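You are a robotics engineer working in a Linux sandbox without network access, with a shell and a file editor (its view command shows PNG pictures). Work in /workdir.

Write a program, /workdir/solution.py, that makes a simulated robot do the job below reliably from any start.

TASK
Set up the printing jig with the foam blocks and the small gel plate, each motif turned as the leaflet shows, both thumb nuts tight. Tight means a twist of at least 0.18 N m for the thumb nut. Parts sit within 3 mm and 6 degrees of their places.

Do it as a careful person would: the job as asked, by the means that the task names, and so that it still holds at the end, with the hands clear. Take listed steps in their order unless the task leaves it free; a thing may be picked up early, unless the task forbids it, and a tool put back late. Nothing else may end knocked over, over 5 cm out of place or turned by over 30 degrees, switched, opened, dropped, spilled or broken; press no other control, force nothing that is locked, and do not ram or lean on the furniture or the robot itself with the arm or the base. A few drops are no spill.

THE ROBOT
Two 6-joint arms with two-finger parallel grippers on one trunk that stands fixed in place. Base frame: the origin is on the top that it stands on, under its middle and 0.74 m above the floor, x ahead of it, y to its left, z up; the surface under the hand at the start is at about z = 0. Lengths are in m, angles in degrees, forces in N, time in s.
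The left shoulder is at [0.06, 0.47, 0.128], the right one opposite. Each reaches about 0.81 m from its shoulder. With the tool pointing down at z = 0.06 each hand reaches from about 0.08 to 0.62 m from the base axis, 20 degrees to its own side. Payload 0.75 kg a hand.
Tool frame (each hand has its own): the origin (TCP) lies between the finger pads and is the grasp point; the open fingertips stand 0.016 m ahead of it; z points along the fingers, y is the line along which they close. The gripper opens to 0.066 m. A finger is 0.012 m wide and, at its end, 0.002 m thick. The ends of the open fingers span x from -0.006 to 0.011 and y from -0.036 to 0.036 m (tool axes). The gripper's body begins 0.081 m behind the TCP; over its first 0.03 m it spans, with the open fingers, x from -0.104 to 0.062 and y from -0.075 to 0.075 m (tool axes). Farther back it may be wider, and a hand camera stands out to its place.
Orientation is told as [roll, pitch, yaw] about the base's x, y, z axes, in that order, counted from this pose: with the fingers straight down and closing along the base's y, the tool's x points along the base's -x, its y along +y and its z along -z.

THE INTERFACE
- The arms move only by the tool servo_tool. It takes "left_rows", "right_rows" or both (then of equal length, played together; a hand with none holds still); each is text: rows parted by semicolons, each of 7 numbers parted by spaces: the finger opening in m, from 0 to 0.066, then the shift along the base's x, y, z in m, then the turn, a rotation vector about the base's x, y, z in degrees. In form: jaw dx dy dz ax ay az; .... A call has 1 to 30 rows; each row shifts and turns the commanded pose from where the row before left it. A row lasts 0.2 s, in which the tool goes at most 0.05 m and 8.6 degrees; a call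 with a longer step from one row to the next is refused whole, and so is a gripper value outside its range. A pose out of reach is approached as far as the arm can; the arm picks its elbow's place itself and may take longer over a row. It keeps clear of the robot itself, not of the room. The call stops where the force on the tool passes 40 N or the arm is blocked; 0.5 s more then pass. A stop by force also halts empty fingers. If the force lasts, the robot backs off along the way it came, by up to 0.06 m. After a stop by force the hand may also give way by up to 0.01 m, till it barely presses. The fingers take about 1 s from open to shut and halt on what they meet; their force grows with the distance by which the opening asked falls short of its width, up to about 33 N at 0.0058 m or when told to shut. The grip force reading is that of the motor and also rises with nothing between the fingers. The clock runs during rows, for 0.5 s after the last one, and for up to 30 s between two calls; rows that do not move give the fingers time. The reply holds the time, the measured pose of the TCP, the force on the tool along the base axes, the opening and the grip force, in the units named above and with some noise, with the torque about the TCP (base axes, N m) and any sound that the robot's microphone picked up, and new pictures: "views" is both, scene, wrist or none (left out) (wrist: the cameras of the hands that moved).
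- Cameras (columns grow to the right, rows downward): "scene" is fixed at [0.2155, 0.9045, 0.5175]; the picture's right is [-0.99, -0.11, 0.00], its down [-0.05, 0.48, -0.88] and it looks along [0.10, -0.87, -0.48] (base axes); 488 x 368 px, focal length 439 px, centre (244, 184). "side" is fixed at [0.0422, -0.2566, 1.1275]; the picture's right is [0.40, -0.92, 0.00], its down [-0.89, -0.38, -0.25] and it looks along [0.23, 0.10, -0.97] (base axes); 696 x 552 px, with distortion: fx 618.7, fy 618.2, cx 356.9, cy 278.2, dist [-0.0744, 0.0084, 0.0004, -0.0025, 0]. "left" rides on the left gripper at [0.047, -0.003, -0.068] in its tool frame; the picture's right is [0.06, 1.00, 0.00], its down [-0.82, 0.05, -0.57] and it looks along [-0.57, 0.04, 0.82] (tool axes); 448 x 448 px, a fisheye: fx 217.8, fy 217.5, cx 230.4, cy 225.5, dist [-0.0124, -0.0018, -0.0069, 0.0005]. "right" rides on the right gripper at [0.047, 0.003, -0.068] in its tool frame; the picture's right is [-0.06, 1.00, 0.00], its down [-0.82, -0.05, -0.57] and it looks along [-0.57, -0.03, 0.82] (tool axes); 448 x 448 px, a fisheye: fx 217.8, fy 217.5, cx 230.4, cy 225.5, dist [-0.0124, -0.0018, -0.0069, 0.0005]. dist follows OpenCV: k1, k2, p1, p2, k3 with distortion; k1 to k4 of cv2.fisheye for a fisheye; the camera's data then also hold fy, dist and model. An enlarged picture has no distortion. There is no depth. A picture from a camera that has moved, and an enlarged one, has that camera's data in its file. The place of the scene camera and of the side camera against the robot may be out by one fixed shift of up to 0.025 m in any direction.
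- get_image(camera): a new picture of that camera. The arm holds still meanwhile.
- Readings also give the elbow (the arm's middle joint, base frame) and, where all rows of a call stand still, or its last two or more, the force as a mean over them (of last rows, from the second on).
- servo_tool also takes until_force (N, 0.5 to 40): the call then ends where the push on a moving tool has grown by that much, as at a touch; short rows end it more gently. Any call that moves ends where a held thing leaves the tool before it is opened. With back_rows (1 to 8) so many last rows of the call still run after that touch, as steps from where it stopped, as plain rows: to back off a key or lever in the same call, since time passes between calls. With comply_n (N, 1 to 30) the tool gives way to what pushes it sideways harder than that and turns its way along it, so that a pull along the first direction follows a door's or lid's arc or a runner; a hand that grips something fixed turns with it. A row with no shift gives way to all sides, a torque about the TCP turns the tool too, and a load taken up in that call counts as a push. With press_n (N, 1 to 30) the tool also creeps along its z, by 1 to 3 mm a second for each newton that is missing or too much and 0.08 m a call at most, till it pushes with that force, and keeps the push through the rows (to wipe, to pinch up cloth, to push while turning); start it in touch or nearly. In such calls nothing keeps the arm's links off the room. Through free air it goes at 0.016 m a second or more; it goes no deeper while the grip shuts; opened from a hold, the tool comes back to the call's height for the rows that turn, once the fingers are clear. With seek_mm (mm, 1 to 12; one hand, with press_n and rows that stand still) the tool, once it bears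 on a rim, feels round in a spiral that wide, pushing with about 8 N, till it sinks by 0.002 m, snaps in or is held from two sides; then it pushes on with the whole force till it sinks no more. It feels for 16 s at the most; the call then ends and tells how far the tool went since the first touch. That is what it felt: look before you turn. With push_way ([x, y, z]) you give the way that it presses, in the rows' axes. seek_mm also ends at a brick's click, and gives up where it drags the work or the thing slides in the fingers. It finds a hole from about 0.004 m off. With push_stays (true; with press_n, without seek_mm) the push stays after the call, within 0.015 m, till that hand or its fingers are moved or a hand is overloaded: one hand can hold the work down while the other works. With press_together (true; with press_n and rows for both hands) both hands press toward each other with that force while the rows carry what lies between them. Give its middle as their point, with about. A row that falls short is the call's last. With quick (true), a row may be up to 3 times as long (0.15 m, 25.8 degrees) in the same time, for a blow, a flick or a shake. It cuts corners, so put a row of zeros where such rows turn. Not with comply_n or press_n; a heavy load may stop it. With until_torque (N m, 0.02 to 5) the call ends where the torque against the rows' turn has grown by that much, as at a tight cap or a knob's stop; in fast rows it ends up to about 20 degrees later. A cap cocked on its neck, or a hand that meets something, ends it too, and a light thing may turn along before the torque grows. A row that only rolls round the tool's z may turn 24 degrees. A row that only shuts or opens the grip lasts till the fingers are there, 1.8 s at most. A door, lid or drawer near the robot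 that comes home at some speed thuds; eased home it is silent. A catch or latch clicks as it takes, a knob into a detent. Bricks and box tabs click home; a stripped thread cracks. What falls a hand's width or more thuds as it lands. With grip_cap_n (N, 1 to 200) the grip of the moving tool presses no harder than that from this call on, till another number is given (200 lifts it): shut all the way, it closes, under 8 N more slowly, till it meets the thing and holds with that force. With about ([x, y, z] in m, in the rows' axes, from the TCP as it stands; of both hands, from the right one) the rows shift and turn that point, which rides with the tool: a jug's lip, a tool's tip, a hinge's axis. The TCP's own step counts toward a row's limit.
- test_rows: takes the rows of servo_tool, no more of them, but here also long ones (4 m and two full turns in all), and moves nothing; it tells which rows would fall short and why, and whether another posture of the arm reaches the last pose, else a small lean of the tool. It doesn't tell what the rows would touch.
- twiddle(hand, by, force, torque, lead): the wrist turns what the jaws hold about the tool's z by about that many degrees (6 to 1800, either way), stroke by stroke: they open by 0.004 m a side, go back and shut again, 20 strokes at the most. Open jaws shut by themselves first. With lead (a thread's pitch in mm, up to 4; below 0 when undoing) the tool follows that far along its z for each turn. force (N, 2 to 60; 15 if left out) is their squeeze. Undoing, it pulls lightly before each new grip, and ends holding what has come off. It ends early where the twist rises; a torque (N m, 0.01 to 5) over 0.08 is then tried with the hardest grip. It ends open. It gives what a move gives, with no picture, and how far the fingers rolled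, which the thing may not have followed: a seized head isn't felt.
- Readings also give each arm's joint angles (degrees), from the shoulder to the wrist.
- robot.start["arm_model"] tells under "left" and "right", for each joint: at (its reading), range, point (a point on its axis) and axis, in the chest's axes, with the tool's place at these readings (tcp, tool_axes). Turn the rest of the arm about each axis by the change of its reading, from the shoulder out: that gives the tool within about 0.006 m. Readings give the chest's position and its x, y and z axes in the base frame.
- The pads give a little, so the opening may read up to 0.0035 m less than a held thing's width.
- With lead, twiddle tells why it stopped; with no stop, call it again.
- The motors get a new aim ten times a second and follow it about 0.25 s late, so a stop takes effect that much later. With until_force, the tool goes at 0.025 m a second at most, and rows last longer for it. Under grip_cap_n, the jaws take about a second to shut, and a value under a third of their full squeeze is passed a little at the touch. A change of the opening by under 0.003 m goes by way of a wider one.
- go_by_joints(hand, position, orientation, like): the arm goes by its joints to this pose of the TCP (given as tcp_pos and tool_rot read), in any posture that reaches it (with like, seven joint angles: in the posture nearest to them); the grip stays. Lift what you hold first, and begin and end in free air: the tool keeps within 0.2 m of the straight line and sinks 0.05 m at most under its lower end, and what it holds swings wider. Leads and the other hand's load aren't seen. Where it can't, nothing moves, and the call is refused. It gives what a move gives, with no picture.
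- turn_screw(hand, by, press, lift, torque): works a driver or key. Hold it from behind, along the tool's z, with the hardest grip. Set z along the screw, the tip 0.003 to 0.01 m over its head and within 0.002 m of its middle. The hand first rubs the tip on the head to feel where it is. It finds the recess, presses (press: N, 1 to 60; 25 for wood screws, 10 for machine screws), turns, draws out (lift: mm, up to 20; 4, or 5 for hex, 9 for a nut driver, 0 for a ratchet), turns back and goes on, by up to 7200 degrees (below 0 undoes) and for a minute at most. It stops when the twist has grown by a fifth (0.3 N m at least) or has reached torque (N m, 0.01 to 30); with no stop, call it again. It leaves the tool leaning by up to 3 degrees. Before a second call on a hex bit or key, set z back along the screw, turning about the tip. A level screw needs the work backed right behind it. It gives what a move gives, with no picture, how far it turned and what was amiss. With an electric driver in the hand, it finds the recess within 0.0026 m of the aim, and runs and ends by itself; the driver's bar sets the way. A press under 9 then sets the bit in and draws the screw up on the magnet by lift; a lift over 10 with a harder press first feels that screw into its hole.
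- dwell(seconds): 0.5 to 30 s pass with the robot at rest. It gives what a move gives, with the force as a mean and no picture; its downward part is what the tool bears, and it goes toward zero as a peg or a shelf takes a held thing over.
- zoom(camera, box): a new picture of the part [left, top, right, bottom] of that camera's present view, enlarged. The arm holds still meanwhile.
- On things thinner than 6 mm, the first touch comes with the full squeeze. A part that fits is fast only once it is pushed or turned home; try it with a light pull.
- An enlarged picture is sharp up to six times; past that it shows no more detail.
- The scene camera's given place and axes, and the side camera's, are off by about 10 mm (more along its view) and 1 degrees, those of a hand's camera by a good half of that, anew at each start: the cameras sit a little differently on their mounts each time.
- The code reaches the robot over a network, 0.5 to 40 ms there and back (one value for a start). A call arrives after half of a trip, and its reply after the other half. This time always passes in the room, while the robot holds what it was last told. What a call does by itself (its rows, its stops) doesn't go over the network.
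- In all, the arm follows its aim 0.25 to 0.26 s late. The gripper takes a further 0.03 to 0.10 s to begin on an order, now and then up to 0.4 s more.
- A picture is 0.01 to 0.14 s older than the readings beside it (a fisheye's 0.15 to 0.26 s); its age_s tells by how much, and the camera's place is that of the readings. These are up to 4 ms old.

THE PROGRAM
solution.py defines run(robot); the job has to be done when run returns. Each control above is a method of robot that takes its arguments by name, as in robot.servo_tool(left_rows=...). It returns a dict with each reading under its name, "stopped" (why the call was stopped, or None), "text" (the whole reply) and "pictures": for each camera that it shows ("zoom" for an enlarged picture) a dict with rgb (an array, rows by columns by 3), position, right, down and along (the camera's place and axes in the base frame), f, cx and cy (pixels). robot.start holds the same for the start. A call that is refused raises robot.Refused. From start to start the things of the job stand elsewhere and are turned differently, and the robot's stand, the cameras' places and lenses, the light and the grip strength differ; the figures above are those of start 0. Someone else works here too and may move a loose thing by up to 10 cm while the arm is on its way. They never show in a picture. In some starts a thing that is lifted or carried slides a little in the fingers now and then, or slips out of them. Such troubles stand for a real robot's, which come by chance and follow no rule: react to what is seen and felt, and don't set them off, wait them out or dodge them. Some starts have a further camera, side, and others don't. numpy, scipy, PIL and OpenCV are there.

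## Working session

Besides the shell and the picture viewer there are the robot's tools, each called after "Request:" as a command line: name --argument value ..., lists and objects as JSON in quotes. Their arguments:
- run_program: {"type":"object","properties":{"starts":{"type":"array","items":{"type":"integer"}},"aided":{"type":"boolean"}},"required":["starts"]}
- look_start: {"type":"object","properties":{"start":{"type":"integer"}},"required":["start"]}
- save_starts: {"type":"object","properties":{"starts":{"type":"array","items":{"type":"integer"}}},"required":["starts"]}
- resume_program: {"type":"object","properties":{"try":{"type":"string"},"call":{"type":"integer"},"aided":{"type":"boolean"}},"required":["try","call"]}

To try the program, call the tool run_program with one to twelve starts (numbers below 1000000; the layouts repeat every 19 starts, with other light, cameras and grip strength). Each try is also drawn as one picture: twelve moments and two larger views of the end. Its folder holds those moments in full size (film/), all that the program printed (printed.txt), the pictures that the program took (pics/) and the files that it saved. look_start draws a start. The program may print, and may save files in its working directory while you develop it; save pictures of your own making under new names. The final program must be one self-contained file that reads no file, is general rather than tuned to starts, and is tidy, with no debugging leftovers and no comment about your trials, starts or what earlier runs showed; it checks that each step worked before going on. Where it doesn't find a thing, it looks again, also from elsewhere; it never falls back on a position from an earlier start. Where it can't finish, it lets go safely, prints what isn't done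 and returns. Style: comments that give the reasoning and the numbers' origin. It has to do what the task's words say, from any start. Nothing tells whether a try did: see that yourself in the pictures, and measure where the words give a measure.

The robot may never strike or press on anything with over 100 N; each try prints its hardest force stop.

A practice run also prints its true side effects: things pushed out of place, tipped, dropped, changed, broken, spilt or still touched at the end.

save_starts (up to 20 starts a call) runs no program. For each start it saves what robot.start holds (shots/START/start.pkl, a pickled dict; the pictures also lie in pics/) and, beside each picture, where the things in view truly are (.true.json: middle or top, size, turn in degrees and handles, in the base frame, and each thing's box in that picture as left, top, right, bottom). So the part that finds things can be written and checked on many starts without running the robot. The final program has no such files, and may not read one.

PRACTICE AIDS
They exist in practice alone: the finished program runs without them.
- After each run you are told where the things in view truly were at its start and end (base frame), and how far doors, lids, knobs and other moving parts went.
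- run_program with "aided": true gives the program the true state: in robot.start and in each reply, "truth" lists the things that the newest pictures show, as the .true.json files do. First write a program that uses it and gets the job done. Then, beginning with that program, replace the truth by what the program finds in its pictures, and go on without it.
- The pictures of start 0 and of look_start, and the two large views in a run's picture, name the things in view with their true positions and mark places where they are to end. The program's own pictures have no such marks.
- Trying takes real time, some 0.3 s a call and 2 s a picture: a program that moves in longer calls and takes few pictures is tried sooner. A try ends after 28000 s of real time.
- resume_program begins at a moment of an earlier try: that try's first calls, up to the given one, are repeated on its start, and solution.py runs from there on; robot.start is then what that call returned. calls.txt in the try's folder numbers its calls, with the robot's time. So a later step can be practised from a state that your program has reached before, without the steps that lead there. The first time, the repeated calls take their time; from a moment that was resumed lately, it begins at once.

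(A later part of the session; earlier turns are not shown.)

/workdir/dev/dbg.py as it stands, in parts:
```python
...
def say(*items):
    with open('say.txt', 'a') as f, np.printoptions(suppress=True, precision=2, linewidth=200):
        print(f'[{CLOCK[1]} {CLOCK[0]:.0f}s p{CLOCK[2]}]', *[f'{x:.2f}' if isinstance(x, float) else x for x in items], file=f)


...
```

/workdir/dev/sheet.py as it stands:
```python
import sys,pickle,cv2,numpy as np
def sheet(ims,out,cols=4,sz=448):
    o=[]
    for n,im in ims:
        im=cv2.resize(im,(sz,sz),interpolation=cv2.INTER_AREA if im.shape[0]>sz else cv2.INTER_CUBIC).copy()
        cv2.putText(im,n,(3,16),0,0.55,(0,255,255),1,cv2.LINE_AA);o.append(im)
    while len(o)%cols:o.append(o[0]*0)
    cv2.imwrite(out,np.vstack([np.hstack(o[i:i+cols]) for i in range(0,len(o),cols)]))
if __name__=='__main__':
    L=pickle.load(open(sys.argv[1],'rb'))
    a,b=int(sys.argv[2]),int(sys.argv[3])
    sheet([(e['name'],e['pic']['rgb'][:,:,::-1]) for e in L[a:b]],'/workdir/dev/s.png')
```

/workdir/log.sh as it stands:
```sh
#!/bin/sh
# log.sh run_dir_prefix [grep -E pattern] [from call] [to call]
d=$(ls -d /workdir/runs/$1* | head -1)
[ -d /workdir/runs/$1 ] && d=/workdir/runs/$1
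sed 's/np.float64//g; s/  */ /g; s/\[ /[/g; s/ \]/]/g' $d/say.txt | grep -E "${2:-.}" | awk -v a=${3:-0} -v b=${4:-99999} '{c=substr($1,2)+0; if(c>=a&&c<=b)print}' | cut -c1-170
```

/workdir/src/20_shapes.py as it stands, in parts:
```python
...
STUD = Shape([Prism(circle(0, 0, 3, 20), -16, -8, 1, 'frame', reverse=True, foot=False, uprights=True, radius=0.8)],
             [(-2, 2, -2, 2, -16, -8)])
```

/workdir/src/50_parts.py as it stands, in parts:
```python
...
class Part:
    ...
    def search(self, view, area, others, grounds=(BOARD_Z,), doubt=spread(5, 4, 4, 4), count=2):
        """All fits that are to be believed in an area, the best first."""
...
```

Request:
run_program --starts '[65,66,67,68,71,72,73,76,77,78,79,80]'

```text
start 65: the program ran to its end; ended at 1589 s after 923 calls; force stops 0; side effects: none; picture: runs/034_start65/film.png
truly, at the start (base frame, m): printing jig middle [0.288, -0.058, 0.025], turned 98.0 degrees; pink heart block middle [0.511, 0.289, 0.017], turned 113.0 degrees; green tree block middle [0.207, 0.227, 0.017], turned 97.0 degrees; yellow house block middle [0.413, 0.194, 0.017], turned -143.0 degrees; blue fish block middle [0.321, 0.217, 0.017], turned -93.0 degrees; purple moon block middle [0.242, 0.291, 0.017], turned 173.0 degrees; orange boat block middle [0.442, -0.104, 0.017], turned -6.0 degrees; black lock bar middle [0.268, 0.423, 0.015], turned 115.0 degrees; small gel plate middle [0.457, 0.367, 0.017], turned 78.0 degrees; red paper frame middle [0.384, -0.31, 0.027], turned -90.0 degrees; thumb nut middle [0.249, -0.276, 0.014], turned -26.0 degrees; thumb nut middle [0.448, -0.451, 0.014], turned -22.0 degrees; white work board middle [0.473, -0.048, 0.007], turned -90.0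 degrees; leaflet middle [0.622, -0.048, 0.139], turned -90.0 degrees
truly, at the end (base frame, m): printing jig middle [0.287, -0.054, 0.025], turned 97.0 degrees; pink heart block middle [0.265, -0.115, 0.029], turned 97.0 degrees; green tree block middle [0.26, -0.076, 0.029], turned 97.0 degrees; yellow house block middle [0.306, -0.11, 0.029], turned 98.0 degrees; blue fish block middle [0.3, -0.071, 0.029], turned 98.0 degrees; purple moon block middle [0.345, -0.105, 0.029], turned 98.0 degrees; orange boat block middle [0.341, -0.066, 0.029], turned 97.0 degrees; black lock bar middle [0.31, -0.138, 0.028], turned 97.0 degrees; small gel plate middle [0.29, 0.005, 0.029], turned 98.0 degrees; red paper frame middle [0.288, -0.053, 0.041], turned 97.0 degrees; thumb nut middle [0.226, -0.143, 0.044], turned 121.0 degrees; thumb nut middle [0.205, 0.016, 0.044], turned -177.0 degrees; pink t-shirt middle [0.509, 0.702, 0.033]

start 66: the program ran to its end; ended at 1136 s after 646 calls; force stops 0; side effects: none; picture: runs/034_start66/film.png
truly, at the start (base frame, m): printing jig middle [0.211, -0.068, 0.025], turned -17.0 degrees; pink heart block middle [0.426, 0.073, 0.017], turned -166.0 degrees; green tree block middle [0.165, 0.123, 0.011], turned -83.0 degrees; yellow house block middle [0.308, 0.165, 0.017], turned 144.0 degrees; blue fish block middle [0.486, 0.358, 0.017], turned -14.0 degrees; purple moon block middle [0.279, 0.376, 0.017], turned 71.0 degrees; orange boat block middle [0.542, 0.208, 0.017], turned 31.0 degrees; black lock bar middle [0.478, 0.461, 0.01], turned 86.0 degrees; small gel plate middle [0.383, 0.332, 0.017], turned -71.0 degrees; red paper frame middle [0.384, -0.31, 0.027], turned -90.0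 degrees; thumb nut middle [0.426, -0.161, 0.014], turned -150.0 degrees; thumb nut middle [0.305, -0.457, 0.014], turned 87.0 degrees; white work board middle [0.473, -0.048, 0.007], turned -90.0 degrees; leaflet middle [0.622, -0.048, 0.139], turned -90.0 degrees
truly, at the end (base frame, m): printing jig middle [0.211, -0.065, 0.025], turned -17.0 degrees; pink heart block middle [0.164, -0.02, 0.029], turned -17.0 degrees; green tree block middle [0.202, -0.031, 0.029], turned -17.0 degrees; yellow house block middle [0.152, -0.058, 0.029], turned -17.0 degrees; blue fish block middle [0.191, -0.069, 0.029], turned -17.0 degrees; purple moon block middle [0.141, -0.096, 0.029], turned -17.0 degrees; orange boat block middle [0.179, -0.109, 0.029], turned -17.0 degrees; black lock bar middle [0.125, -0.05, 0.028], turned -17.0 degrees; small gel plate middle [0.264, -0.092, 0.029], turned 163.0 degrees; red paper frame middle [0.211, -0.064, 0.041], turned -17.0 degrees; thumb nut middle [0.308, -0.019, 0.044], turned 70.0 degrees; thumb nut middle [0.155, 0.027, 0.044], turned 56.0 degrees; folded teal t-shirt middle [0.292, 0.686, 0.03], turned -89.0 degrees; folded teal t-shirt middle [0.298, 0.692, 0.01], turned -91.0 degrees; pink t-shirt middle [0.509, 0.702, 0.033]

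start 67: the program ran to its end; ended at 1316 s after 758 calls; force stops 0; side effects: none; picture: runs/034_start67/film.png
truly, at the start (base frame, m): printing jig middle [0.364, -0.048, 0.025], turned -90.0 degrees; pink heart block middle [0.381, 0.379, 0.017], turned 114.0 degrees; green tree block middle [0.31, 0.191, 0.017], turned -148.0 degrees; yellow house block middle [0.208, -0.007, 0.017], turned 146.0 degrees; blue fish block middle [0.484, 0.325, 0.017], turned 27.0 degrees; purple moon block middle [0.294, 0.392, 0.017], turned 15.0 degrees; orange boat block middle [0.512, 0.202, 0.017], turned 163.0 degrees; black lock bar middle [0.236, 0.27, 0.016], turned -153.0 degrees; small gel plate middle [0.383, 0.29, 0.017], turned -87.0 degrees; red paper frame middle [0.34, -0.527, 0.018], turned -18.0 degrees; thumb nut middle [0.222, -0.366, 0.014], turned 89.0 degrees; thumb nut middle [0.235, -0.295, 0.014], turned 40.0 degrees; white work board middle [0.473, -0.048, 0.007], turned -90.0 degrees; leaflet middle [0.622, -0.048, 0.139], turned -90.0 degrees
truly, at the end (base frame, m): printing jig middle [0.367, -0.05, 0.025], turned -91.0 degrees; pink heart block middle [0.397, 0.008, 0.029], turned -91.0 degrees; green tree block middle [0.397, -0.032, 0.029], turned -91.0 degrees; yellow house block middle [0.357, 0.008, 0.029], turned -91.0 degrees; blue fish block middle [0.357, -0.031, 0.029], turned -91.0 degrees; purple moon block middle [0.317, 0.009, 0.029], turned -91.0 degrees; orange boat block middle [0.317, -0.031, 0.029], turned -91.0 degrees; black lock bar middle [0.357, 0.037, 0.028], turned 89.0 degrees; small gel plate middle [0.355, -0.108, 0.029], turned 89.0 degrees; red paper frame middle [0.368,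 -0.049, 0.041], turned -91.0 degrees; thumb nut middle [0.44, 0.029, 0.044], turned -59.0 degrees; thumb nut middle [0.437, -0.131, 0.044], turned 76.0 degrees; folded teal t-shirt middle [0.292, 0.686, 0.03], turned -89.0 degrees; pink t-shirt middle [0.509, 0.702, 0.033]

start 68: the program ran to its end; ended at 1045 s after 570 calls; force stops 0; side effects: none; picture: runs/034_start68/film.png
truly, at the start (base frame, m): printing jig middle [0.293, -0.067, 0.025], turned -1.0 degrees; pink heart block middle [0.328, 0.262, 0.017], turned -126.0 degrees; green tree block middle [0.261, 0.308, 0.017], turned 33.0 degrees; yellow house block middle [0.522, 0.319, 0.017], turned 59.0 degrees; blue fish block middle [0.463, 0.127, 0.017], turned 3.0 degrees; purple moon block middle [0.444, 0.433, 0.014], turned 73.0 degrees; orange boat block middle [0.453, -0.107, 0.017], turned 56.0 degrees; black lock bar middle [0.249, 0.165, 0.016], turned 125.0 degrees; small gel plate middle [0.324, 0.074, 0.017], turned -85.0 degrees; red paper frame middle [0.384, -0.31, 0.027], turned -90.0 degrees; thumb nut middle [0.274, -0.449, 0.014], turned -16.0 degrees; thumb nut middle [0.486, -0.557, 0.008], turned -44.0 degrees; white work board middle [0.473, -0.048, 0.007], turned -90.0 degrees; leaflet middle [0.622, -0.048, 0.139], turned -90.0 degrees
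truly, at the end (base frame, m): printing jig middle [0.294, -0.067, 0.025], turned -1.0 degrees; pink heart block middle [0.237, -0.037, 0.029], turned -1.0 degrees; green tree block middle [0.276, -0.037, 0.029], turned -1.0 degrees; yellow house block middle [0.235, -0.077, 0.029], turned -1.0 degrees; blue fish block middle [0.276, -0.077, 0.029], turned -1.0 degrees; purple moon block middle [0.236, -0.117, 0.029], turned -1.0 degrees; orange boat block middle [0.275, -0.117, 0.029], turned -1.0 degrees; black lock bar middle [0.207, -0.078, 0.028], turned 179.0 degrees; small gel plate middle [0.352, -0.079, 0.029], turned -1.0 degrees; red paper frame middle [0.295, -0.066, 0.041], turned -1.0 degrees; thumb nut middle [0.375, 0.004, 0.044], turned 111.0 degrees; thumb nut middle [0.215, 0.006, 0.044], turned -45.0 degrees; folded teal t-shirt middle [0.292, 0.686, 0.03], turned -89.0 degrees; folded teal t-shirt middle [0.298, 0.692, 0.01], turned -91.0 degrees; pink t-shirt middle [0.509, 0.702, 0.033]

start 71: the program ran to its end; ended at 1301 s after 759 calls; force stops 0; side effects: none; picture: runs/034_start71/film.png
truly, at the start (base frame, m): printing jig middle [0.388, -0.001, 0.025], turned -71.0 degrees; pink heart block middle [0.42, 0.404, 0.017], turned 125.0 degrees; green tree block middle [0.219, 0.095, 0.017], turned 56.0 degrees; yellow house block middle [0.226, -0.023, 0.017], turned 85.0 degrees; blue fish block middle [0.362, 0.314, 0.017], turned -24.0 degrees; purple moon block middle [0.235, 0.308, 0.017], turned -103.0 degrees; orange boat block middle [0.225, 0.23, 0.017], turned 119.0 degrees; black lock bar middle [0.298, 0.349, 0.016], turned 177.0 degrees; small gel plate middle [0.385, 0.509, 0.014],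 turned 41.0 degrees; red paper frame middle [0.384, -0.26, 0.027], turned -90.0 degrees; thumb nut middle [0.557, -0.244, 0.014], turned 60.0 degrees; thumb nut middle [0.255, -0.41, 0.014], turned 11.0 degrees; white work board middle [0.473, 0.002, 0.007], turned -90.0 degrees; leaflet middle [0.622, 0.002, 0.139], turned -90.0 degrees
truly, at the end (base frame, m): printing jig middle [0.39, 0.0, 0.025], turned -70.0 degrees; pink heart block middle [0.398, 0.064, 0.029], turned -70.0 degrees; green tree block middle [0.412, 0.027, 0.029], turned -70.0 degrees; yellow house block middle [0.361, 0.051, 0.029], turned -70.0 degrees; blue fish block middle [0.374, 0.013, 0.029], turned -70.0 degrees; purple moon block middle [0.323, 0.037, 0.029], turned -70.0 degrees; orange boat block middle [0.337, 0.0, 0.029], turned -70.0 degrees; black lock bar middle [0.351, 0.077, 0.028], turned 110.0 degrees; small gel plate middle [0.4, -0.059, 0.029], turned -70.0 degrees; red paper frame middle [0.391, 0.0, 0.041], turned -70.0 degrees; thumb nut middle [0.431, 0.099, 0.044], turned 55.0 degrees; thumb nut middle [0.485, -0.051, 0.044], turned -98.0 degrees; folded teal t-shirt middle [0.292, 0.736, 0.03], turned -89.0 degrees; folded teal t-shirt middle [0.298, 0.742, 0.01], turned -91.0 degrees; pink t-shirt middle [0.509, 0.752, 0.033]

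start 72: the program ran to its end; ended at 1095 s after 602 calls; force stops 0; side effects: none; picture: runs/034_start72/film.png
truly, at the start (base frame, m): printing jig middle [0.314, 0.002, 0.025], turned -90.0 degrees; pink heart block middle [0.413, 0.252, 0.017], turned -86.0 degrees; green tree block middle [0.437, 0.364, 0.017], turned -32.0 degrees; yellow house block middle [0.188, 0.193, 0.017], turned -153.0 degrees; blue fish block middle [0.413, 0.177, 0.017], turned 3.0 degrees; purple moon block middle [0.483, 0.261, 0.017], turned 80.0 degrees; orange boat block middle [0.333, 0.177, 0.017], turned -88.0 degrees; black lock bar middle [0.275, 0.451, 0.016], turned 73.0 degrees; small gel plate middle [0.267, 0.327, 0.017], turned -96.0 degrees; red paper frame middle [0.196, -0.276, 0.023], turned -12.0 degrees; thumb nut middle [0.408, -0.186, 0.014], turned -174.0 degrees; thumb nut middle [0.417, -0.44, 0.014], turned 8.0 degrees; white work board middle [0.423, 0.002, 0.007], turned -90.0 degrees; leaflet middle [0.572, 0.002, 0.139], turned -90.0 degrees
truly, at the end (base frame, m): printing jig middle [0.313, 0.002, 0.025], turned -90.0 degrees; pink heart block middle [0.343, 0.059, 0.029], turned -90.0 degrees; green tree block middle [0.343, 0.02, 0.029], turned -90.0 degrees; yellow house block middle [0.303, 0.06, 0.029], turned -90.0 degrees; blue fish block middle [0.303, 0.02, 0.029], turned -90.0 degrees; purple moon block middle [0.263, 0.059, 0.029], turned -90.0 degrees; orange boat block middle [0.263, 0.02, 0.029], turned -90.0 degrees; black lock bar middle [0.303, 0.088, 0.028], turned -90.0 degrees; small gel plate middle [0.302, -0.057, 0.029], turned 90.0 degrees; red paper frame middle [0.313, 0.002, 0.041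], turned -90.0 degrees; thumb nut middle [0.385, 0.081, 0.044], turned 161.0 degrees; thumb nut middle [0.385, -0.079, 0.044], turned 5.0 degrees

start 73: the program ran to its end; ended at 1212 s after 668 calls; force stops 0; side effects: none; picture: runs/034_start73/film.png
truly, at the start (base frame, m): printing jig middle [0.364, -0.048, 0.025], turned -90.0 degrees; pink heart block middle [0.484, 0.355, 0.017], turned 122.0 degrees; green tree block middle [0.211, 0.092, 0.017], turned 156.0 degrees; yellow house block middle [0.377, 0.153, 0.017], turned -178.0 degrees; blue fish block middle [0.228, 0.026, 0.017], turned 132.0 degrees; purple moon block middle [0.396, 0.325, 0.017], turned -34.0 degrees; orange boat block middle [0.521, 0.286, 0.017], turned 31.0 degrees; black lock bar middle [0.379, 0.39, 0.016], turned 81.0 degrees; small gel plate middle [0.264, 0.314, 0.017], turned 93.0 degrees; red paper frame middle [0.384, -0.31, 0.027], turned -90.0 degrees; thumb nut middle [0.479, -0.528, 0.012], turned 1.0 degrees; thumb nut middle [0.405, -0.556, 0.008], turned -99.0 degrees; white work board middle [0.473, -0.048, 0.007], turned -90.0 degrees; leaflet middle [0.622, -0.048, 0.139], turned -90.0 degrees
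truly, at the end (base frame, m): printing jig middle [0.365, -0.05, 0.025], turned -91.0 degrees; pink heart block middle [0.396, 0.007, 0.029], turned -91.0 degrees; green tree block middle [0.395, -0.032, 0.029], turned -91.0 degrees; yellow house block middle [0.356, 0.008, 0.029], turned -91.0 degrees; blue fish block middle [0.355, -0.032, 0.029], turned -91.0 degrees; purple moon block middle [0.315, 0.009, 0.029], turned -91.0 degrees; orange boat block middle [0.315, -0.031, 0.029], turned -91.0 degrees; black lock bar middle [0.357, 0.036, 0.028], turned -91.0 degrees; small gel plate middle [0.353, -0.108, 0.029], turned -91.0 degrees; red paper frame middle [0.366, -0.05, 0.041], turned -91.0 degrees; thumb nut middle [0.439, 0.029, 0.044], turned -73.0 degrees; thumb nut middle [0.436, -0.131, 0.044], turned -66.0 degrees; folded teal t-shirt middle [0.292, 0.686, 0.03], turned -89.0 degrees

start 76: the program ran to its end; ended at 1143 s after 636 calls; force stops 0; side effects: none; picture: runs/034_start76/film.png
truly, at the start (base frame, m): printing jig middle [0.3, -0.103, 0.025], turned -177.0 degrees; pink heart block middle [0.427, 0.321, 0.017], turned -86.0 degrees; green tree block middle [0.175, 0.126, 0.013], turned -61.0 degrees; yellow house block middle [0.466, 0.013, 0.017], turned -150.0 degrees; blue fish block middle [0.51, 0.285, 0.017], turned 111.0 degrees; purple moon block middle [0.24, 0.208, 0.017], turned -34.0 degrees; orange boat block middle [0.4, 0.162, 0.017], turned -149.0 degrees; black lock bar middle [0.279, 0.354, 0.016], turned 100.0 degrees; small gel plate middle [0.358, 0.436, 0.015], turned -78.0 degrees; red paper frame middle [0.28, -0.363, 0.025], turned -175.0 degrees; thumb nut middle [0.502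, -0.53, 0.012], turned 6.0 degrees; thumb nut middle [0.505, -0.304, 0.014], turned 75.0 degrees; white work board middle [0.473, -0.048, 0.007], turned -90.0 degrees; leaflet middle [0.622, -0.048, 0.139], turned -90.0 degrees
truly, at the end (base frame, m): printing jig middle [0.3, -0.106, 0.025], turned -177.0 degrees; pink heart block middle [0.359, -0.132, 0.029], turned -177.0 degrees; green tree block middle [0.32, -0.134, 0.029], turned -177.0 degrees; yellow house block middle [0.357, -0.093, 0.029], turned -177.0 degrees; blue fish block middle [0.318, -0.095, 0.029], turned -177.0 degrees; purple moon block middle [0.356, -0.053, 0.029], turned -177.0 degrees; orange boat block middle [0.316, -0.054, 0.029], turned -177.0 degrees; black lock bar middle [0.387, -0.091, 0.028], turned -177.0 degrees; small gel plate middle [0.241, -0.098, 0.029], turned -177.0 degrees; red paper frame middle [0.3, -0.106, 0.041], turned -177.0 degrees; thumb nut middle [0.383, -0.174, 0.044], turned 149.0 degrees; thumb nut middle [0.224, -0.181, 0.044], turned -176.0 degrees; folded teal t-shirt middle [0.292, 0.686, 0.03], turned -89.0 degrees; folded teal t-shirt middle [0.298, 0.692, 0.01], turned -91.0 degrees; pink t-shirt middle [0.509, 0.702, 0.033]

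start 77: the program ran to its end; ended at 1102 s after 613 calls; force stops 0; side effects: none; picture: runs/034_start77/film.png
truly, at the start (base frame, m): printing jig middle [0.314, 0.002, 0.025], turned -90.0 degrees; pink heart block middle [0.232, 0.377, 0.017], turned 7.0 degrees; green tree block middle [0.436, 0.361, 0.017], turned -131.0 degrees; yellow house block middle [0.397, 0.277, 0.017], turned -166.0 degrees; blue fish block middle [0.161, 0.12, 0.017], turned -59.0 degrees; purple moon block middle [0.391, 0.198, 0.017], turned -91.0 degrees; orange boat block middle [0.304, 0.16, 0.017], turned 177.0 degrees; black lock bar middle [0.157, 0.273, 0.016], turned 50.0 degrees; small gel plate middle [0.266, 0.508, 0.015], turned -161.0 degrees; red paper frame middle [0.289, -0.318, 0.025], turned 171.0 degrees; thumb nut middle [0.173, -0.162, 0.014], turned 127.0 degrees; thumb nut middle [0.285, -0.506, 0.008], turned 9.0 degrees; white work board middle [0.423, 0.002, 0.007], turned -90.0 degrees; leaflet middle [0.572, 0.002, 0.139], turned -90.0 degrees
truly, at the end (base frame, m): printing jig middle [0.314, 0.002, 0.025], turned -90.0 degrees; pink heart block middle [0.343, 0.06, 0.029], turned -90.0 degrees; green tree block middle [0.343, 0.021, 0.029], turned -90.0 degrees; yellow house block middle [0.303, 0.06, 0.029], turned -90.0 degrees; blue fish block middle [0.304, 0.02, 0.029], turned -90.0 degrees; purple moon block middle [0.263, 0.06, 0.029], turned -90.0 degrees; orange boat block middle [0.264, 0.02, 0.029], turned -90.0 degrees; black lock bar middle [0.302, 0.088, 0.028], turned -90.0 degrees; small gel plate middle [0.304, -0.057, 0.029], turned 90.0 degrees; red paper frame middle [0.315, 0.001, 0.041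], turned -89.0 degrees; thumb nut middle [0.386, -0.077, 0.044], turned 158.0 degrees; thumb nut middle [0.385, 0.083, 0.044], turned -44.0 degrees; folded teal t-shirt middle [0.242, 0.736, 0.03], turned -89.0 degrees; folded teal t-shirt middle [0.248, 0.741, 0.01], turned -91.0 degrees; pink t-shirt middle [0.459, 0.752, 0.033]

start 78: the program ran to its end; ended at 1088 s after 600 calls; force stops 0; side effects: none; picture: runs/034_start78/film.png
truly, at the start (base frame, m): printing jig middle [0.346, -0.046, 0.025], turned -175.0 degrees; pink heart block middle [0.239, 0.282, 0.017], turned 115.0 degrees; green tree block middle [0.389, 0.333, 0.017], turned -148.0 degrees; yellow house block middle [0.511, 0.365, 0.017], turned 170.0 degrees; blue fish block middle [0.286, 0.167, 0.017], turned 151.0 degrees; purple moon block middle [0.319, 0.327, 0.017], turned -40.0 degrees; orange boat block middle [0.2, 0.171, 0.017], turned -106.0 degrees; black lock bar middle [0.41, 0.4, 0.016], turned -73.0 degrees; small gel plate middle [0.329, 0.48, 0.015], turned -86.0 degrees; red paper frame middle [0.318, -0.271, 0.023], turned 6.0 degrees; thumb nut middle [0.243, -0.415, 0.014], turned 119.0 degrees; thumb nut middle [0.512, -0.509, 0.008], turned 131.0 degrees; white work board middle [0.473, 0.002, 0.007], turned -90.0 degrees; leaflet middle [0.622, 0.002, 0.139], turned -90.0 degrees
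truly, at the end (base frame, m): printing jig middle [0.345, -0.047, 0.025], turned -176.0 degrees; pink heart block middle [0.404, -0.072, 0.029], turned -176.0 degrees; green tree block middle [0.365, -0.075, 0.029], turned -176.0 degrees; yellow house block middle [0.402, -0.033, 0.029], turned -176.0 degrees; blue fish block middle [0.362, -0.035, 0.029], turned -176.0 degrees; purple moon block middle [0.399, 0.007, 0.029], turned -176.0 degrees; orange boat block middle [0.36, 0.005, 0.029], turned -176.0 degrees; black lock bar middle [0.431, -0.031, 0.028], turned -176.0 degrees; small gel plate middle [0.286, -0.04, 0.029], turned -176.0 degrees; red paper frame middle [0.344, -0.047, 0.041], turned -177.0 degrees; thumb nut middle [0.27, -0.124, 0.044], turned 151.0 degrees; thumb nut middle [0.429, -0.113, 0.044], turned -132.0 degrees; folded teal t-shirt middle [0.292, 0.736, 0.03], turned -89.0 degrees; pink t-shirt middle [0.509, 0.752, 0.033]

start 79: the program ran to its end; ended at 1308 s after 770 calls; force stops 0; side effects: none; picture: runs/034_start79/film.png
truly, at the start (base frame, m): printing jig middle [0.379, -0.059, 0.025], turned -13.0 degrees; pink heart block middle [0.244, 0.132, 0.017], turned 87.0 degrees; green tree block middle [0.441, 0.14, 0.017], turned -76.0 degrees; yellow house block middle [0.504, 0.318, 0.017], turned -114.0 degrees; blue fish block middle [0.278, 0.303, 0.017], turned 138.0 degrees; purple moon block middle [0.316, 0.222, 0.017], turned 106.0 degrees; orange boat block middle [0.31, 0.146, 0.017], turned -158.0 degrees; black lock bar middle [0.377, 0.472, 0.01], turned 41.0 degrees; small gel plate middle [0.395, 0.343, 0.017], turned -113.0 degrees; red paper frame middle [0.384,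 -0.31, 0.027], turned -90.0 degrees; thumb nut middle [0.552, -0.289, 0.014], turned -5.0 degrees; thumb nut middle [0.308, -0.522, 0.008], turned 179.0 degrees; white work board middle [0.473, -0.048, 0.007], turned -90.0 degrees; leaflet middle [0.622, -0.048, 0.139], turned -90.0 degrees
truly, at the end (base frame, m): printing jig middle [0.377, -0.062, 0.025], turned -13.0 degrees; pink heart block middle [0.328, -0.02, 0.029], turned -13.0 degrees; green tree block middle [0.366, -0.029, 0.029], turned -13.0 degrees; yellow house block middle [0.319, -0.059, 0.029], turned -13.0 degrees; blue fish block middle [0.357, -0.068, 0.029], turned -13.0 degrees; purple moon block middle [0.31, -0.098, 0.029], turned -13.0 degrees; orange boat block middle [0.348, -0.107, 0.029], turned -13.0 degrees; black lock bar middle [0.291, -0.054, 0.028], turned -13.0 degrees; small gel plate middle [0.432, -0.085, 0.029], turned -13.0 degrees; red paper frame middle [0.377, -0.061, 0.041], turned -13.0 degrees; thumb nut middle [0.315, 0.026, 0.044], turned -176.0 degrees; thumb nut middle [0.471, -0.009, 0.044], turned -27.0 degrees; folded teal t-shirt middle [0.292, 0.686, 0.03], turned -89.0 degrees; folded teal t-shirt middle [0.298, 0.691, 0.01], turned -91.0 degrees; pink t-shirt middle [0.509, 0.702, 0.033]

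start 80: the program ran to its end; ended at 1076 s after 581 calls; force stops 0; side effects: none; picture: runs/034_start80/film.png
truly, at the start (base frame, m): printing jig middle [0.234, -0.045, 0.025], turned 80.0 degrees; pink heart block middle [0.077, 0.088, 0.011], turned -120.0 degrees; green tree block middle [0.291, 0.19, 0.017], turned 72.0 degrees; yellow house block middle [0.486, 0.285, 0.017], turned 136.0 degrees; blue fish block middle [0.387, -0.147, 0.017], turned -162.0 degrees; purple moon block middle [0.248, 0.256, 0.017], turned -82.0 degrees; orange boat block middle [0.478, 0.039, 0.017], turned 16.0 degrees; black lock bar middle [0.375, 0.381, 0.016], turned 58.0 degrees; small gel plate middle [0.383, 0.29, 0.017], turned -87.0 degrees; red paper frame middle [0.288, -0.318, 0.027], turned -87.0 degrees; thumb nut middle [0.448, -0.468, 0.014], turned -40.0 degrees; thumb nut middle [0.505, -0.43, 0.014], turned -14.0 degrees; white work board middle [0.473, -0.048, 0.007], turned -90.0 degrees; leaflet middle [0.622, -0.048, 0.139], turned -90.0 degrees
truly, at the end (base frame, m): printing jig middle [0.233, -0.045, 0.025], turned 80.0 degrees; pink heart block middle [0.194, -0.097, 0.029], turned 80.0 degrees; green tree block middle [0.201, -0.058, 0.029], turned 80.0 degrees; yellow house block middle [0.234, -0.104, 0.029], turned 80.0 degrees; blue fish block middle [0.24, -0.064, 0.029], turned 80.0 degrees; purple moon block middle [0.273, -0.11, 0.029], turned 81.0 degrees; orange boat block middle [0.279, -0.071, 0.029], turned 80.0 degrees; black lock bar middle [0.229, -0.131, 0.028], turned 81.0 degrees; small gel plate middle [0.253, 0.011, 0.029], turned -100.0 degrees; red paper frame middle [0.233, -0.044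, 0.041], turned 80.0 degrees; thumb nut middle [0.149, -0.112, 0.044], turned 173.0 degrees; thumb nut middle [0.175, 0.046, 0.044], turned -156.0 degrees; folded teal t-shirt middle [0.292, 0.686, 0.03], turned -89.0 degrees; folded teal t-shirt middle [0.298, 0.692, 0.01], turned -91.0 degrees; pink t-shirt middle [0.509, 0.702, 0.033]
```

```bash
cd /workdir; for s in 65 66 67 68 71 72 73 76 77 78 79 80; do echo "== $s"; cat runs/034_start$s/printed.txt | head -5; ./log.sh 034_start$s 'SETBACK|HEARD' | cut -c1-170; python3 - <<E
import re
L=open('runs/034_start$s/say.txt').read().split('\n')
print(' hang',sum('HANG' in l for l in L),'stud',sum('ON STUD' in l for l in L),'wiggle',sum('wiggle' in l for l in L),'screw',[l.split('screw')[1] for l in L if ' screw ' in l])
for i,l in enumerate(L):
    if ('plan other nut' in l or 'END' in l):
        t=[re.search(r'M (\S+) net (\S+)',x).groups() for x in L[max(0,i-14):i] if ' net ' in x]
        if t: print('  ',t[-5:])
E
done
```

```text
== 65
[170 377s p46] SETBACK the fingers did not close on the bar
[702 1243s p94] SETBACK the other nut does not find its stud
 hang 1 stud 14 wiggle 0 screw [" ('right', 0, 0, 8) 332", " ('right', 0, -5, 8) 332"]
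   [('0.256', '0.145'), ('0.310', '0.198'), ('0.300', '0.187'), ('0.338', '0.225'), ('0.459', '0.345')]
   [('0.043', '-0.065')]
   [('0.180', '0.072'), ('0.183', '0.075'), ('0.303', '0.195'), ('0.333', '0.225'), ('0.407', '0.299')]
== 66
 hang 2 stud 4 wiggle 0 screw [" ('right', 0, 0, 8) 332", " ('right', 0, -10, 8) 332"]
   [('0.243', '0.135'), ('0.250', '0.143'), ('0.352', '0.243'), ('0.380', '0.271'), ('0.449', '0.340')]
   [('0.072', '-0.035'), ('0.188', '0.081'), ('0.186', '0.079'), ('0.341', '0.234'), ('0.401', '0.294')]
== 67
[205 428s p51] SETBACK stopped in row 13 (right hand): the held thing left the tool; the commanded pose is now the measured one
[600 1095s p79] SETBACK stroke the fingers did not close on the other nut
[645 1156s p82] SETBACK stroke the fingers did not close on the other nut
[735 1286s p88] SETBACK stroke the fingers did not close on the other nut
 hang 2 stud 3 wiggle 0 screw [" ('right', 0, 0, 8) 340", " ('left', 0, -10, 8) 160"]
   [('0.296', '0.203'), ('0.231', '0.138'), ('0.279', '0.185'), ('0.343', '0.248'), ('0.434', '0.340')]
   [('0.231', '0.138'), ('0.279', '0.185'), ('0.343', '0.248'), ('0.434', '0.340')]
   [('0.279', '0.209'), ('0.346', '0.276'), ('0.319', '0.248')]
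== 68
[459 847s p65] SETBACK the jig had to be found anew
 hang 1 stud 2 wiggle 0 screw [" ('right', 0, 0, 8) 332", " ('right', 0, 0, 8) 332", " ('left', 0, 0, 8) 332"]
   [('0.114', '-0.000'), ('0.097', '-0.017'), ('0.111', '-0.003'), ('0.431', '0.315'), ('0.505', '0.390')]
   [('0.110', '0.005'), ('0.080', '-0.022'), ('0.263', '0.158'), ('0.346', '0.241'), ('0.391', '0.285')]
== 71
[409 728s p70] SETBACK stroke the fingers did not close on the nut
[543 916s p78] SETBACK stroke the fingers did not close on the nut
 hang 4 stud 2 wiggle 0 screw [" ('right', 0, -20, 8) 152", " ('left', 0, 0, 8) 332"]
   [('0.128', '0.121'), ('0.191', '0.183'), ('0.288', '0.280'), ('0.338', '0.330')]
   [('0.288', '0.280'), ('0.338', '0.330')]
   [('0.109', '0.019'), ('0.088', '-0.002'), ('0.198', '0.107'), ('0.398', '0.308'), ('0.445', '0.354')]
== 72
[166 345s p44] SETBACK stopped in row 9 (left hand): the held thing left the tool; the commanded pose is now the measured one
 hang 1 stud 2 wiggle 3 screw [" ('right', 0, 0, 8) 332", " ('left', 0, 0, 8) 332"]
   [('0.095', '-0.007'), ('0.110', '0.010'), ('0.270', '0.170'), ('0.423', '0.323'), ('0.416', '0.316')]
   [('0.110', '0.010'), ('0.270', '0.170'), ('0.423', '0.323'), ('0.416', '0.316')]
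   [('0.099', '-0.019'), ('0.076', '-0.040'), ('0.147', '0.031'), ('0.441', '0.324'), ('0.429', '0.312')]
== 73
 hang 1 stud 2 wiggle 0 screw [" ('right', 0, 0, 8) 332", " ('left', 0, -15, 8) 160"]
   [('0.216', '0.108'), ('0.488', '0.380'), ('0.527', '0.419')]
   [('0.160', '0.092'), ('0.262', '0.193'), ('0.318', '0.249'), ('0.359', '0.289')]
== 76
 hang 3 stud 2 wiggle 0 screw [" ('right', 0, 0, 8) 332", " ('right', 0, 0, 8) 332"]
   [('0.262', '0.153'), ('0.289', '0.180'), ('0.317', '0.208'), ('0.317', '0.208'), ('0.447', '0.338')]
== 77
 hang 2 stud 2 wiggle 0 screw [" ('right', 0, 0, 8) 332", " ('left', 0, 0, 8) 332"]
   [('0.108', '0.018'), ('0.212', '0.121'), ('0.298', '0.206'), ('0.387', '0.295'), ('0.418', '0.326')]
   [('0.108', '0.018'), ('0.212', '0.121'), ('0.298', '0.206'), ('0.387', '0.295'), ('0.418', '0.326')]
   [('0.116', '0.011'), ('0.088', '-0.019'), ('0.090', '-0.017'), ('0.361', '0.254'), ('0.478', '0.371')]
== 78
 hang 1 stud 2 wiggle 0 screw [" ('right', 0, 0, 8) 332", " ('right', 0, 0, 8) 332"]
   [('0.227', '0.122'), ('0.229', '0.124'), ('0.331', '0.226'), ('0.392', '0.287'), ('0.484', '0.379')]
   [('0.230', '0.128'), ('0.180', '0.078'), ('0.318', '0.217'), ('0.362', '0.260'), ('0.373', '0.271')]
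== 79
[559 995s p85] SETBACK the right arm has no clear way to [0.255 0.057 0.05]
 hang 1 stud 2 wiggle 0 screw [" ('right', 0, -25, 8) 116", " ('left', 0, 0, 8) 332"]
   [('0.097', '0.098'), ('0.241', '0.241'), ('0.370', '0.369')]
   [('0.097', '0.098'), ('0.241', '0.241'), ('0.370', '0.369')]
   [('0.241', '0.241'), ('0.370', '0.369')]
   [('0.120', '0.026'), ('0.203', '0.107'), ('0.266', '0.171'), ('0.562', '0.466'), ('0.645', '0.548')]
== 80
 hang 1 stud 2 wiggle 0 screw [" ('right', 0, 0, 8) 332", " ('right', 0, -5, 8) 332"]
   [('0.240', '0.133'), ('0.337', '0.230'), ('0.347', '0.239'), ('0.359', '0.251'), ('0.437', '0.329')]
   [('0.176', '0.073'), ('0.082', '-0.021'), ('0.025', '-0.076'), ('0.342', '0.241'), ('0.485', '0.383')]
```

View /workdir/runs/034_start65/film.png

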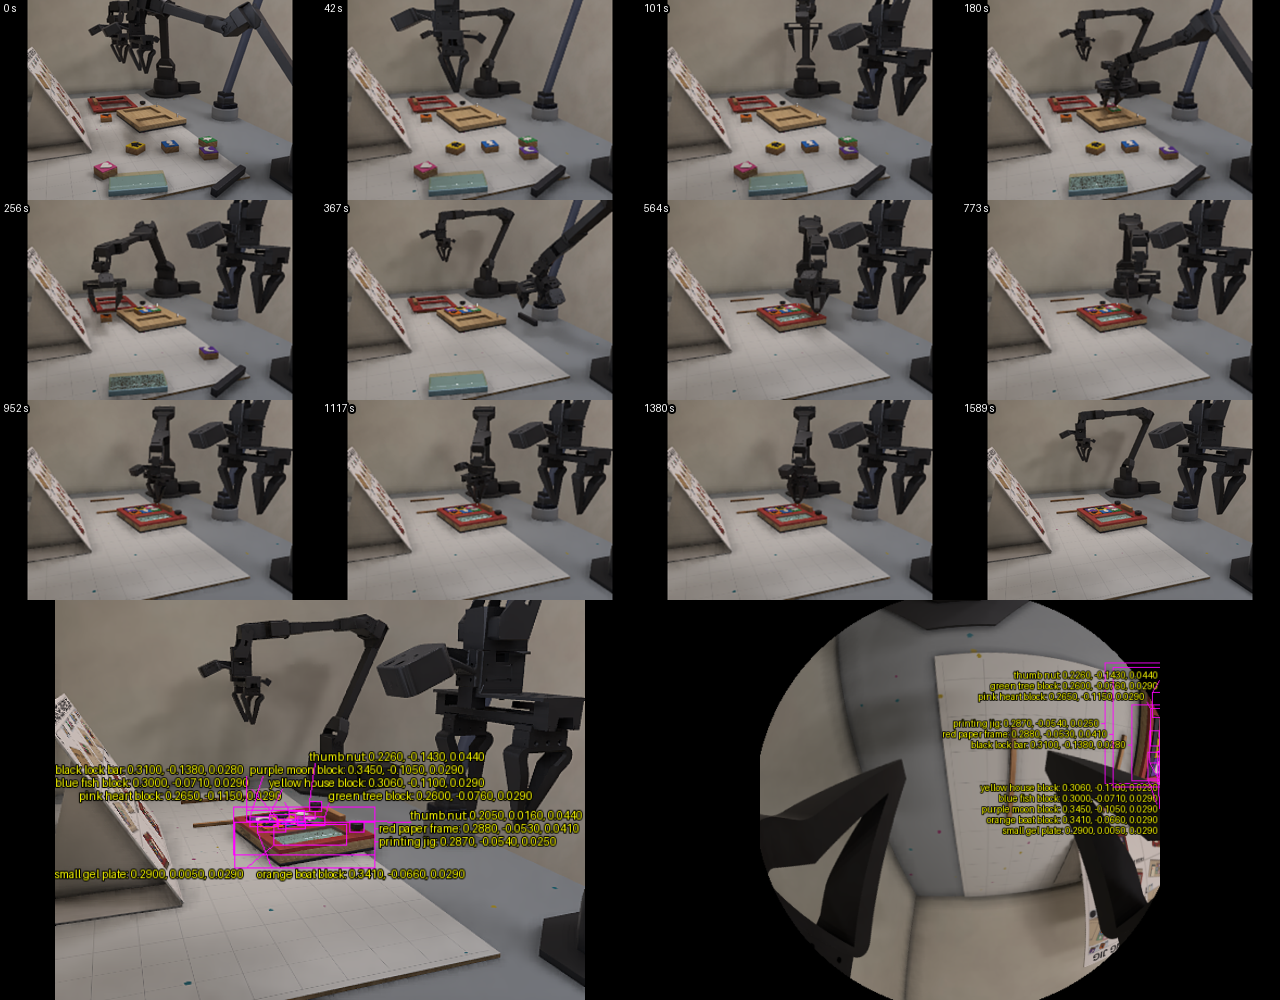

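```bash
cd /workdir && ./log.sh 034_start65 '.' 460 830 | grep -v ' turn \|settle' | cut -c1-200; cat dev/t20.py; cat dev/leaf.py
```

```text
[465 883s p68] NUT 44 0.74 [-0.95 0.94 0.09] [0.08 0.11] expected 0.00
[469 889s p68] grip [-0.97 0.38 0.28] width 23.90
[488 911s p69] NUT 44 0.72 [-0.58 1.04 -0.83] [0.18 -0.03] expected 0.00
[488 911s p69] plan other nut ('right', 0, 0, 8) 3.50 True
[490 916s p70] doubt other nut 44 0.84
[490 916s p70] seen other nut [0.05 0.11 -0.] [-0.65 1.44 0.93] tilt 0.00 z 21.99 0.04
[493 922s p70] grip [1.37 1. -0.39] width 24.20
[496 931s p71] hold other nut 31 0.71 [-0.12 0.61 -0.02] [0.01 1.12 -0.55] tip in part [-1.3 -1.11 -7.08] w 24.20
[496 931s p71] doubt jig 351 0.60
[498 934s p72] doubt jig 701 0.69
[500 936s p73] hold other nut 31 0.66 [-0.1 -0.09 0.05] [0.1 -0.18 -0.32] tip in part [-1.42 -0.92 -6.76] w 24.20
[500 936s p73] doubt jig 282 0.65
[500 936s p73] stud 27 0.80 [0.44 -0.7 0.01]
[517 957s p73] ON STUD -0.70 0 [-0.35 0.15 10.97] [0.27 0.17 7.18] [1.08 2.72 7.36]
[518 959s p73] pull 6.33 w 24.20
[521 971s p74] hold other nut 30 0.70 [0.09 0.13 0.03] [-0.07 -0.21 0.17] tip in part [-1.33 -0.72 -6.93] w 24.20
[521 971s p74] doubt jig 324 0.61
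[523 974s p75] doubt jig 576 0.69
[525 976s p76] hold other nut 31 0.70 [-0.06 -0.09 -0.03] [-0.13 0.35 0.17] tip in part [-1.21 -1.06 -7.09] w 24.20
[525 976s p76] doubt jig 304 0.63
[525 976s p76] stud 27 0.69 [-0.55 -0.73 -0.]
[544 999s p76] ON STUD -1.40 0 [-1.01 -0.44 11.81] [-0.22 -0.83 7.62] [2.09 1.7 7.73]
[545 1000s p76] pull 7.71 w 24.20
[548 1012s p77] hold other nut 31 0.71 [-0.07 0.19 0.07] [0.17 -0.19 -0.22] tip in part [-1.36 -0.86 -6.88] w 24.20
[548 1012s p77] doubt jig 337 0.60
[550 1015s p78] doubt jig 608 0.68
[552 1017s p79] hold other nut 31 0.69 [-0.07 0. -0.03] [-0.07 0.17 0.02] tip in part [-1.28 -1.03 -6.9] w 24.20
[552 1017s p79] doubt jig 287 0.63
[552 1017s p79] stud 27 0.59 [-0.16 -0.13 0.01]
[570 1039s p79] ON STUD 0 0 [-0.45 -0.3 10.29] [0.68 -2.5 8.64] [2.97 2.8 8.55]
[571 1040s p79] pull 8.52 w 24.20
[574 1053s p80] hold other nut 30 0.70 [0.13 0.39 0.05] [0.09 -0.28 -0.02] tip in part [-1.33 -0.77 -6.89] w 24.20
[574 1053s p80] doubt jig 333 0.59
[576 1055s p81] doubt jig 622 0.69
[578 1057s p82] hold other nut 31 0.67 [-0.06 -0.08 0.05] [-0.15 0.21 0.1] tip in part [-1.19 -0.96 -7.] w 24.20
[578 1057s p82] doubt jig 295 0.65
[578 1057s p82] stud 28 0.71 [0.14 -0.46 0.01]
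[594 1078s p82] ON STUD -0.70 1 [-1.06 0.68 9.91] [-0.14 0.6 7.24] [0.76 2.35 7.17]
[595 1079s p82] pull 7.23 w 24.00
[598 1092s p83] hold other nut 30 0.69 [0.08 0.32 -0.01] [0.07 -0.18 -0.] tip in part [-1.22 -0.79 -7.] w 24.00
[598 1092s p83] doubt jig 324 0.58
[600 1094s p84] doubt jig 567 0.69
[602 1096s p85] hold other nut 31 0.67 [-0.08 0.3 0.07] [-0.06 0.19 0.17] tip in part [-1.12 -0.97 -7.18] w 24.00
[602 1096s p85] doubt jig 298 0.65
[602 1096s p85] stud 27 0.63 [0.03 -0.29 0.01]
[621 1119s p85] ON STUD -0.70 -1 [-0.62 -0.41 12.21] [0.39 -0.7 7.74] [3.19 0.82 7.8]
[622 1120s p85] pull 7.81 w 24.00
[625 1132s p86] hold other nut 31 0.68 [0.05 0.29 -0.06] [0.03 -0.04 -0.05] tip in part [-1.11 -0.95 -7.13] w 24.00
[625 1132s p86] doubt jig 323 0.57
[627 1135s p87] doubt jig 597 0.69
[629 1137s p88] hold other nut 31 0.66 [-0.09 0.03 0.07] [0.08 0.01 -0.14] tip in part [-1.19 -0.94 -6.99] w 24.00
[629 1137s p88] doubt jig 267 0.62
[629 1137s p88] stud 27 0.61 [-0.88 -0.77 0.01]
[648 1160s p88] ON STUD -2.20 0 [-3.02 -0.83 11.68] [-1.59 -1.09 7.64] [1.35 0.77 7.55]
[649 1162s p88] pull 5.93 w 24.00
[652 1174s p89] hold other nut 31 0.67 [0.05 0.18 -0.02] [-0.13 -0.08 0.25] tip in part [-1.03 -0.87 -7.24] w 24.00
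[652 1174s p89] doubt jig 318 0.60
[654 1177s p90] doubt jig 557 0.68
[656 1179s p91] hold other nut 31 0.71 [0.09 0.34 -0.08] [-0.1 0.06 0.19] tip in part [-0.89 -0.95 -7.44] w 24.00
[656 1179s p91] doubt jig 261 0.64
[656 1179s p91] stud 27 0.62 [0.11 -0.32 0.01]
[675 1202s p91] ON STUD 1 0 [2.13 -0.22 10.82] [2.26 -0.29 7.82] [1.82 6.08 7.91]
[676 1203s p91] pull 7.83 w 23.40
[679 1216s p92] hold other nut 29 0.62 [-0.03 0.75 0.] [0.09 -0.15 -0.15] tip in part [-0.88 -0.79 -7.3] w 23.40
[679 1216s p92] doubt jig 304 0.57
[681 1218s p93] doubt jig 534 0.68
[683 1220s p94] hold other nut 29 0.65 [-0.04 0.33 0.] [0.03 0.09 -0.11] tip in part [-0.87 -0.88 -7.2] w 23.40
[683 1220s p94] doubt jig 261 0.63
[683 1220s p94] stud 27 0.60 [-0.08 -0.35 0.01]
[701 1242s p94] ON STUD -0.70 0 [-1.78 -0.06 10.43] [-0.26 0.75 7.4] [0.64 2.83 7.58]
[702 1243s p94] pull 7.89 w 23.40
[702 1243s p94] SETBACK the other nut does not find its stud
[705 1249s p95] hold other nut 29 0.70 [0.03 1.65 0.] [0.08 -0.04 0.59] tip in part [-0.72 -0.85 -7.81] w 23.40
[708 1254s p95] plan other nut ('right', 30, 0, 8) 8.50 True
[710 1258s p96] doubt other nut 44 0.74
[710 1258s p96] seen other nut [0. 0. -0.] [-0.39 -0.24 0.23] tilt 0.00 z 16.23 0.04
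[713 1266s p96] grip [0.09 0.49 -0.11] width 23.40
[716 1274s p97] hold other nut 31 0.66 [0.02 0.11 0.] [-0.33 0.72 -0.84] tip in part [0.22 -0.79 -7.04] w 23.40
[716 1274s p97] doubt jig 316 0.62
[720 1279s p99] hold other nut 30 0.72 [-0.19 0.28 0.03] [0.03 0.09 0.17] tip in part [0.22 -0.86 -7.21] w 23.40
[720 1279s p99] doubt jig 300 0.63
[720 1279s p99] stud 28 0.69 [0.21 0.11 0.01]
[739 1302s p99] ON STUD -0.70 0 [1.03 0.74 11.4] [0.43 0.44 8.18] [2.67 3.18 8.27]
[740 1303s p99] pull 7.22 w 23.40
[743 1316s p100] hold other nut 31 0.69 [-0.02 0.1 -0.] [0.1 -0.04 -0.32] tip in part [0.14 -0.81 -6.89] w 23.40
[743 1316s p100] doubt jig 325 0.61
[745 1318s p101] doubt jig 614 0.68
[747 1320s p102] hold other nut 30 0.72 [0.17 0.11 -0.07] [-0.18 0.01 0.27] tip in part [0.34 -0.84 -7.16] w 23.40
[747 1320s p102] doubt jig 291 0.67
[747 1320s p102] stud 27 0.75 [-0.67 -0.9 -0.]
[767 1344s p102] ON STUD -1.40 0 [-1.88 0.94 9.52] [-1.36 0.81 9.25] [-1.21 0.03 7.51]
[768 1345s p102] pull 1.61 w 23.40
[771 1349s p102] screw ('right', 0, -5, 8) 332
[774 1362s p103] doubt jig 494 0.63
[774 1362s p103] NUT 44 0.75 [-0.88 -0.22 5.74] [-0.03 -0.08] expected 6.00
[780 1370s p103] grip [-0.02 1.38 -1.49] width 23.60
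[801 1403s p104] doubt jig 495 0.63
[801 1403s p104] NUT 44 0.68 [-0.83 -0.06 5.18] [-0.11 -0.07] expected 4.82
[806 1410s p104] grip [-0.39 1.03 -0.8] width 23.40
[826 1442s p105] doubt jig 489 0.63
[826 1442s p105] NUT 44 0.69 [-0.84 -0.24 4.16] [-0.11 0.03] expected 4.26
[830 1448s p105] grip [0.23 0.97 -0.64] width 23.70
exec(open('/workdir/dev/lib.py').read())
ST=Shape([Prism(circle(80*s,72,3,20),0,16,1,uprights=True) for s in(-1,1)],[(0,0,0,0,-50,-49)])
ims=[]
for run in sys.argv[1:]:
    V=[v for v in overlays(run) if {'frame','jig'}<={f[0] for f in v.fits}]
    V=[v for v in V if v.arm.width<.02]
    for v in V[:2]+V[2:][-1:]:
        J=[f for f in v.fits if f[0]=='jig'][0];T=J[1]
        im=canvas(v,6,False);draw(im,v,ST,T,(0,255,0));draw(im,v,JIG,T,(255,255,0))
        c=max((apply(T,(x*MM,.072,.008)) for x in(-80,80)),key=lambda p:-v.pixels(p)[1])
        im=cv2.resize(crop(v,c,im,22),(200,200));cv2.putText(im,f'{run[9:]} {v.call} {J[2]}',(2,14),0,.5,(0,255,255));ims.append(im)
        print(run,v.call,J[2],(T[:3,3]/MM).round(1),round(yaw_of(T)/DEG,2),(rotvec(rz(-yaw_of(T))@T[:3,:3])/DEG).round(1))
while len(ims)%8: ims.append(ims[0]*0)
cv2.imwrite('/workdir/dev/s.png',np.vstack([np.hstack(ims[i:i+8]) for i in range(0,len(ims),8)]))
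import sys; sys.path.insert(0,'/workdir/dev')
from vis0 import *
from sheet import sheet
import json,glob
ims=[]
for s in range(19):
    S=pickle.load(open(f'shots/{s}/start.pkl','rb'))
    tr={}
    for f in glob.glob(f'shots/{s}/pics/*.true.json'):
        for t in json.load(open(f))['things']:
            if 'centre' in t: tr[t['name']]=t
    c=np.array(tr.get('leaflet',{'centre':[.572,.002,.139]})['centre'])
    up=np.array([0.193,0,0.271]);up/=np.linalg.norm(up);x=np.array([0,-1,0.])
    T=T_of(np.array([x,up,np.cross(x,up)]).T,c)
    v=View(S['pictures']['side' if 'side' in S['pictures'] else 'scene'])
    im=v.rect(inv(v.T)@T,-.03,.19,-.19,0.03,0.0008)
    ims.append((str(s),im[:,:,::-1]))
sheet(ims,'dev/s.png',7,220)
```

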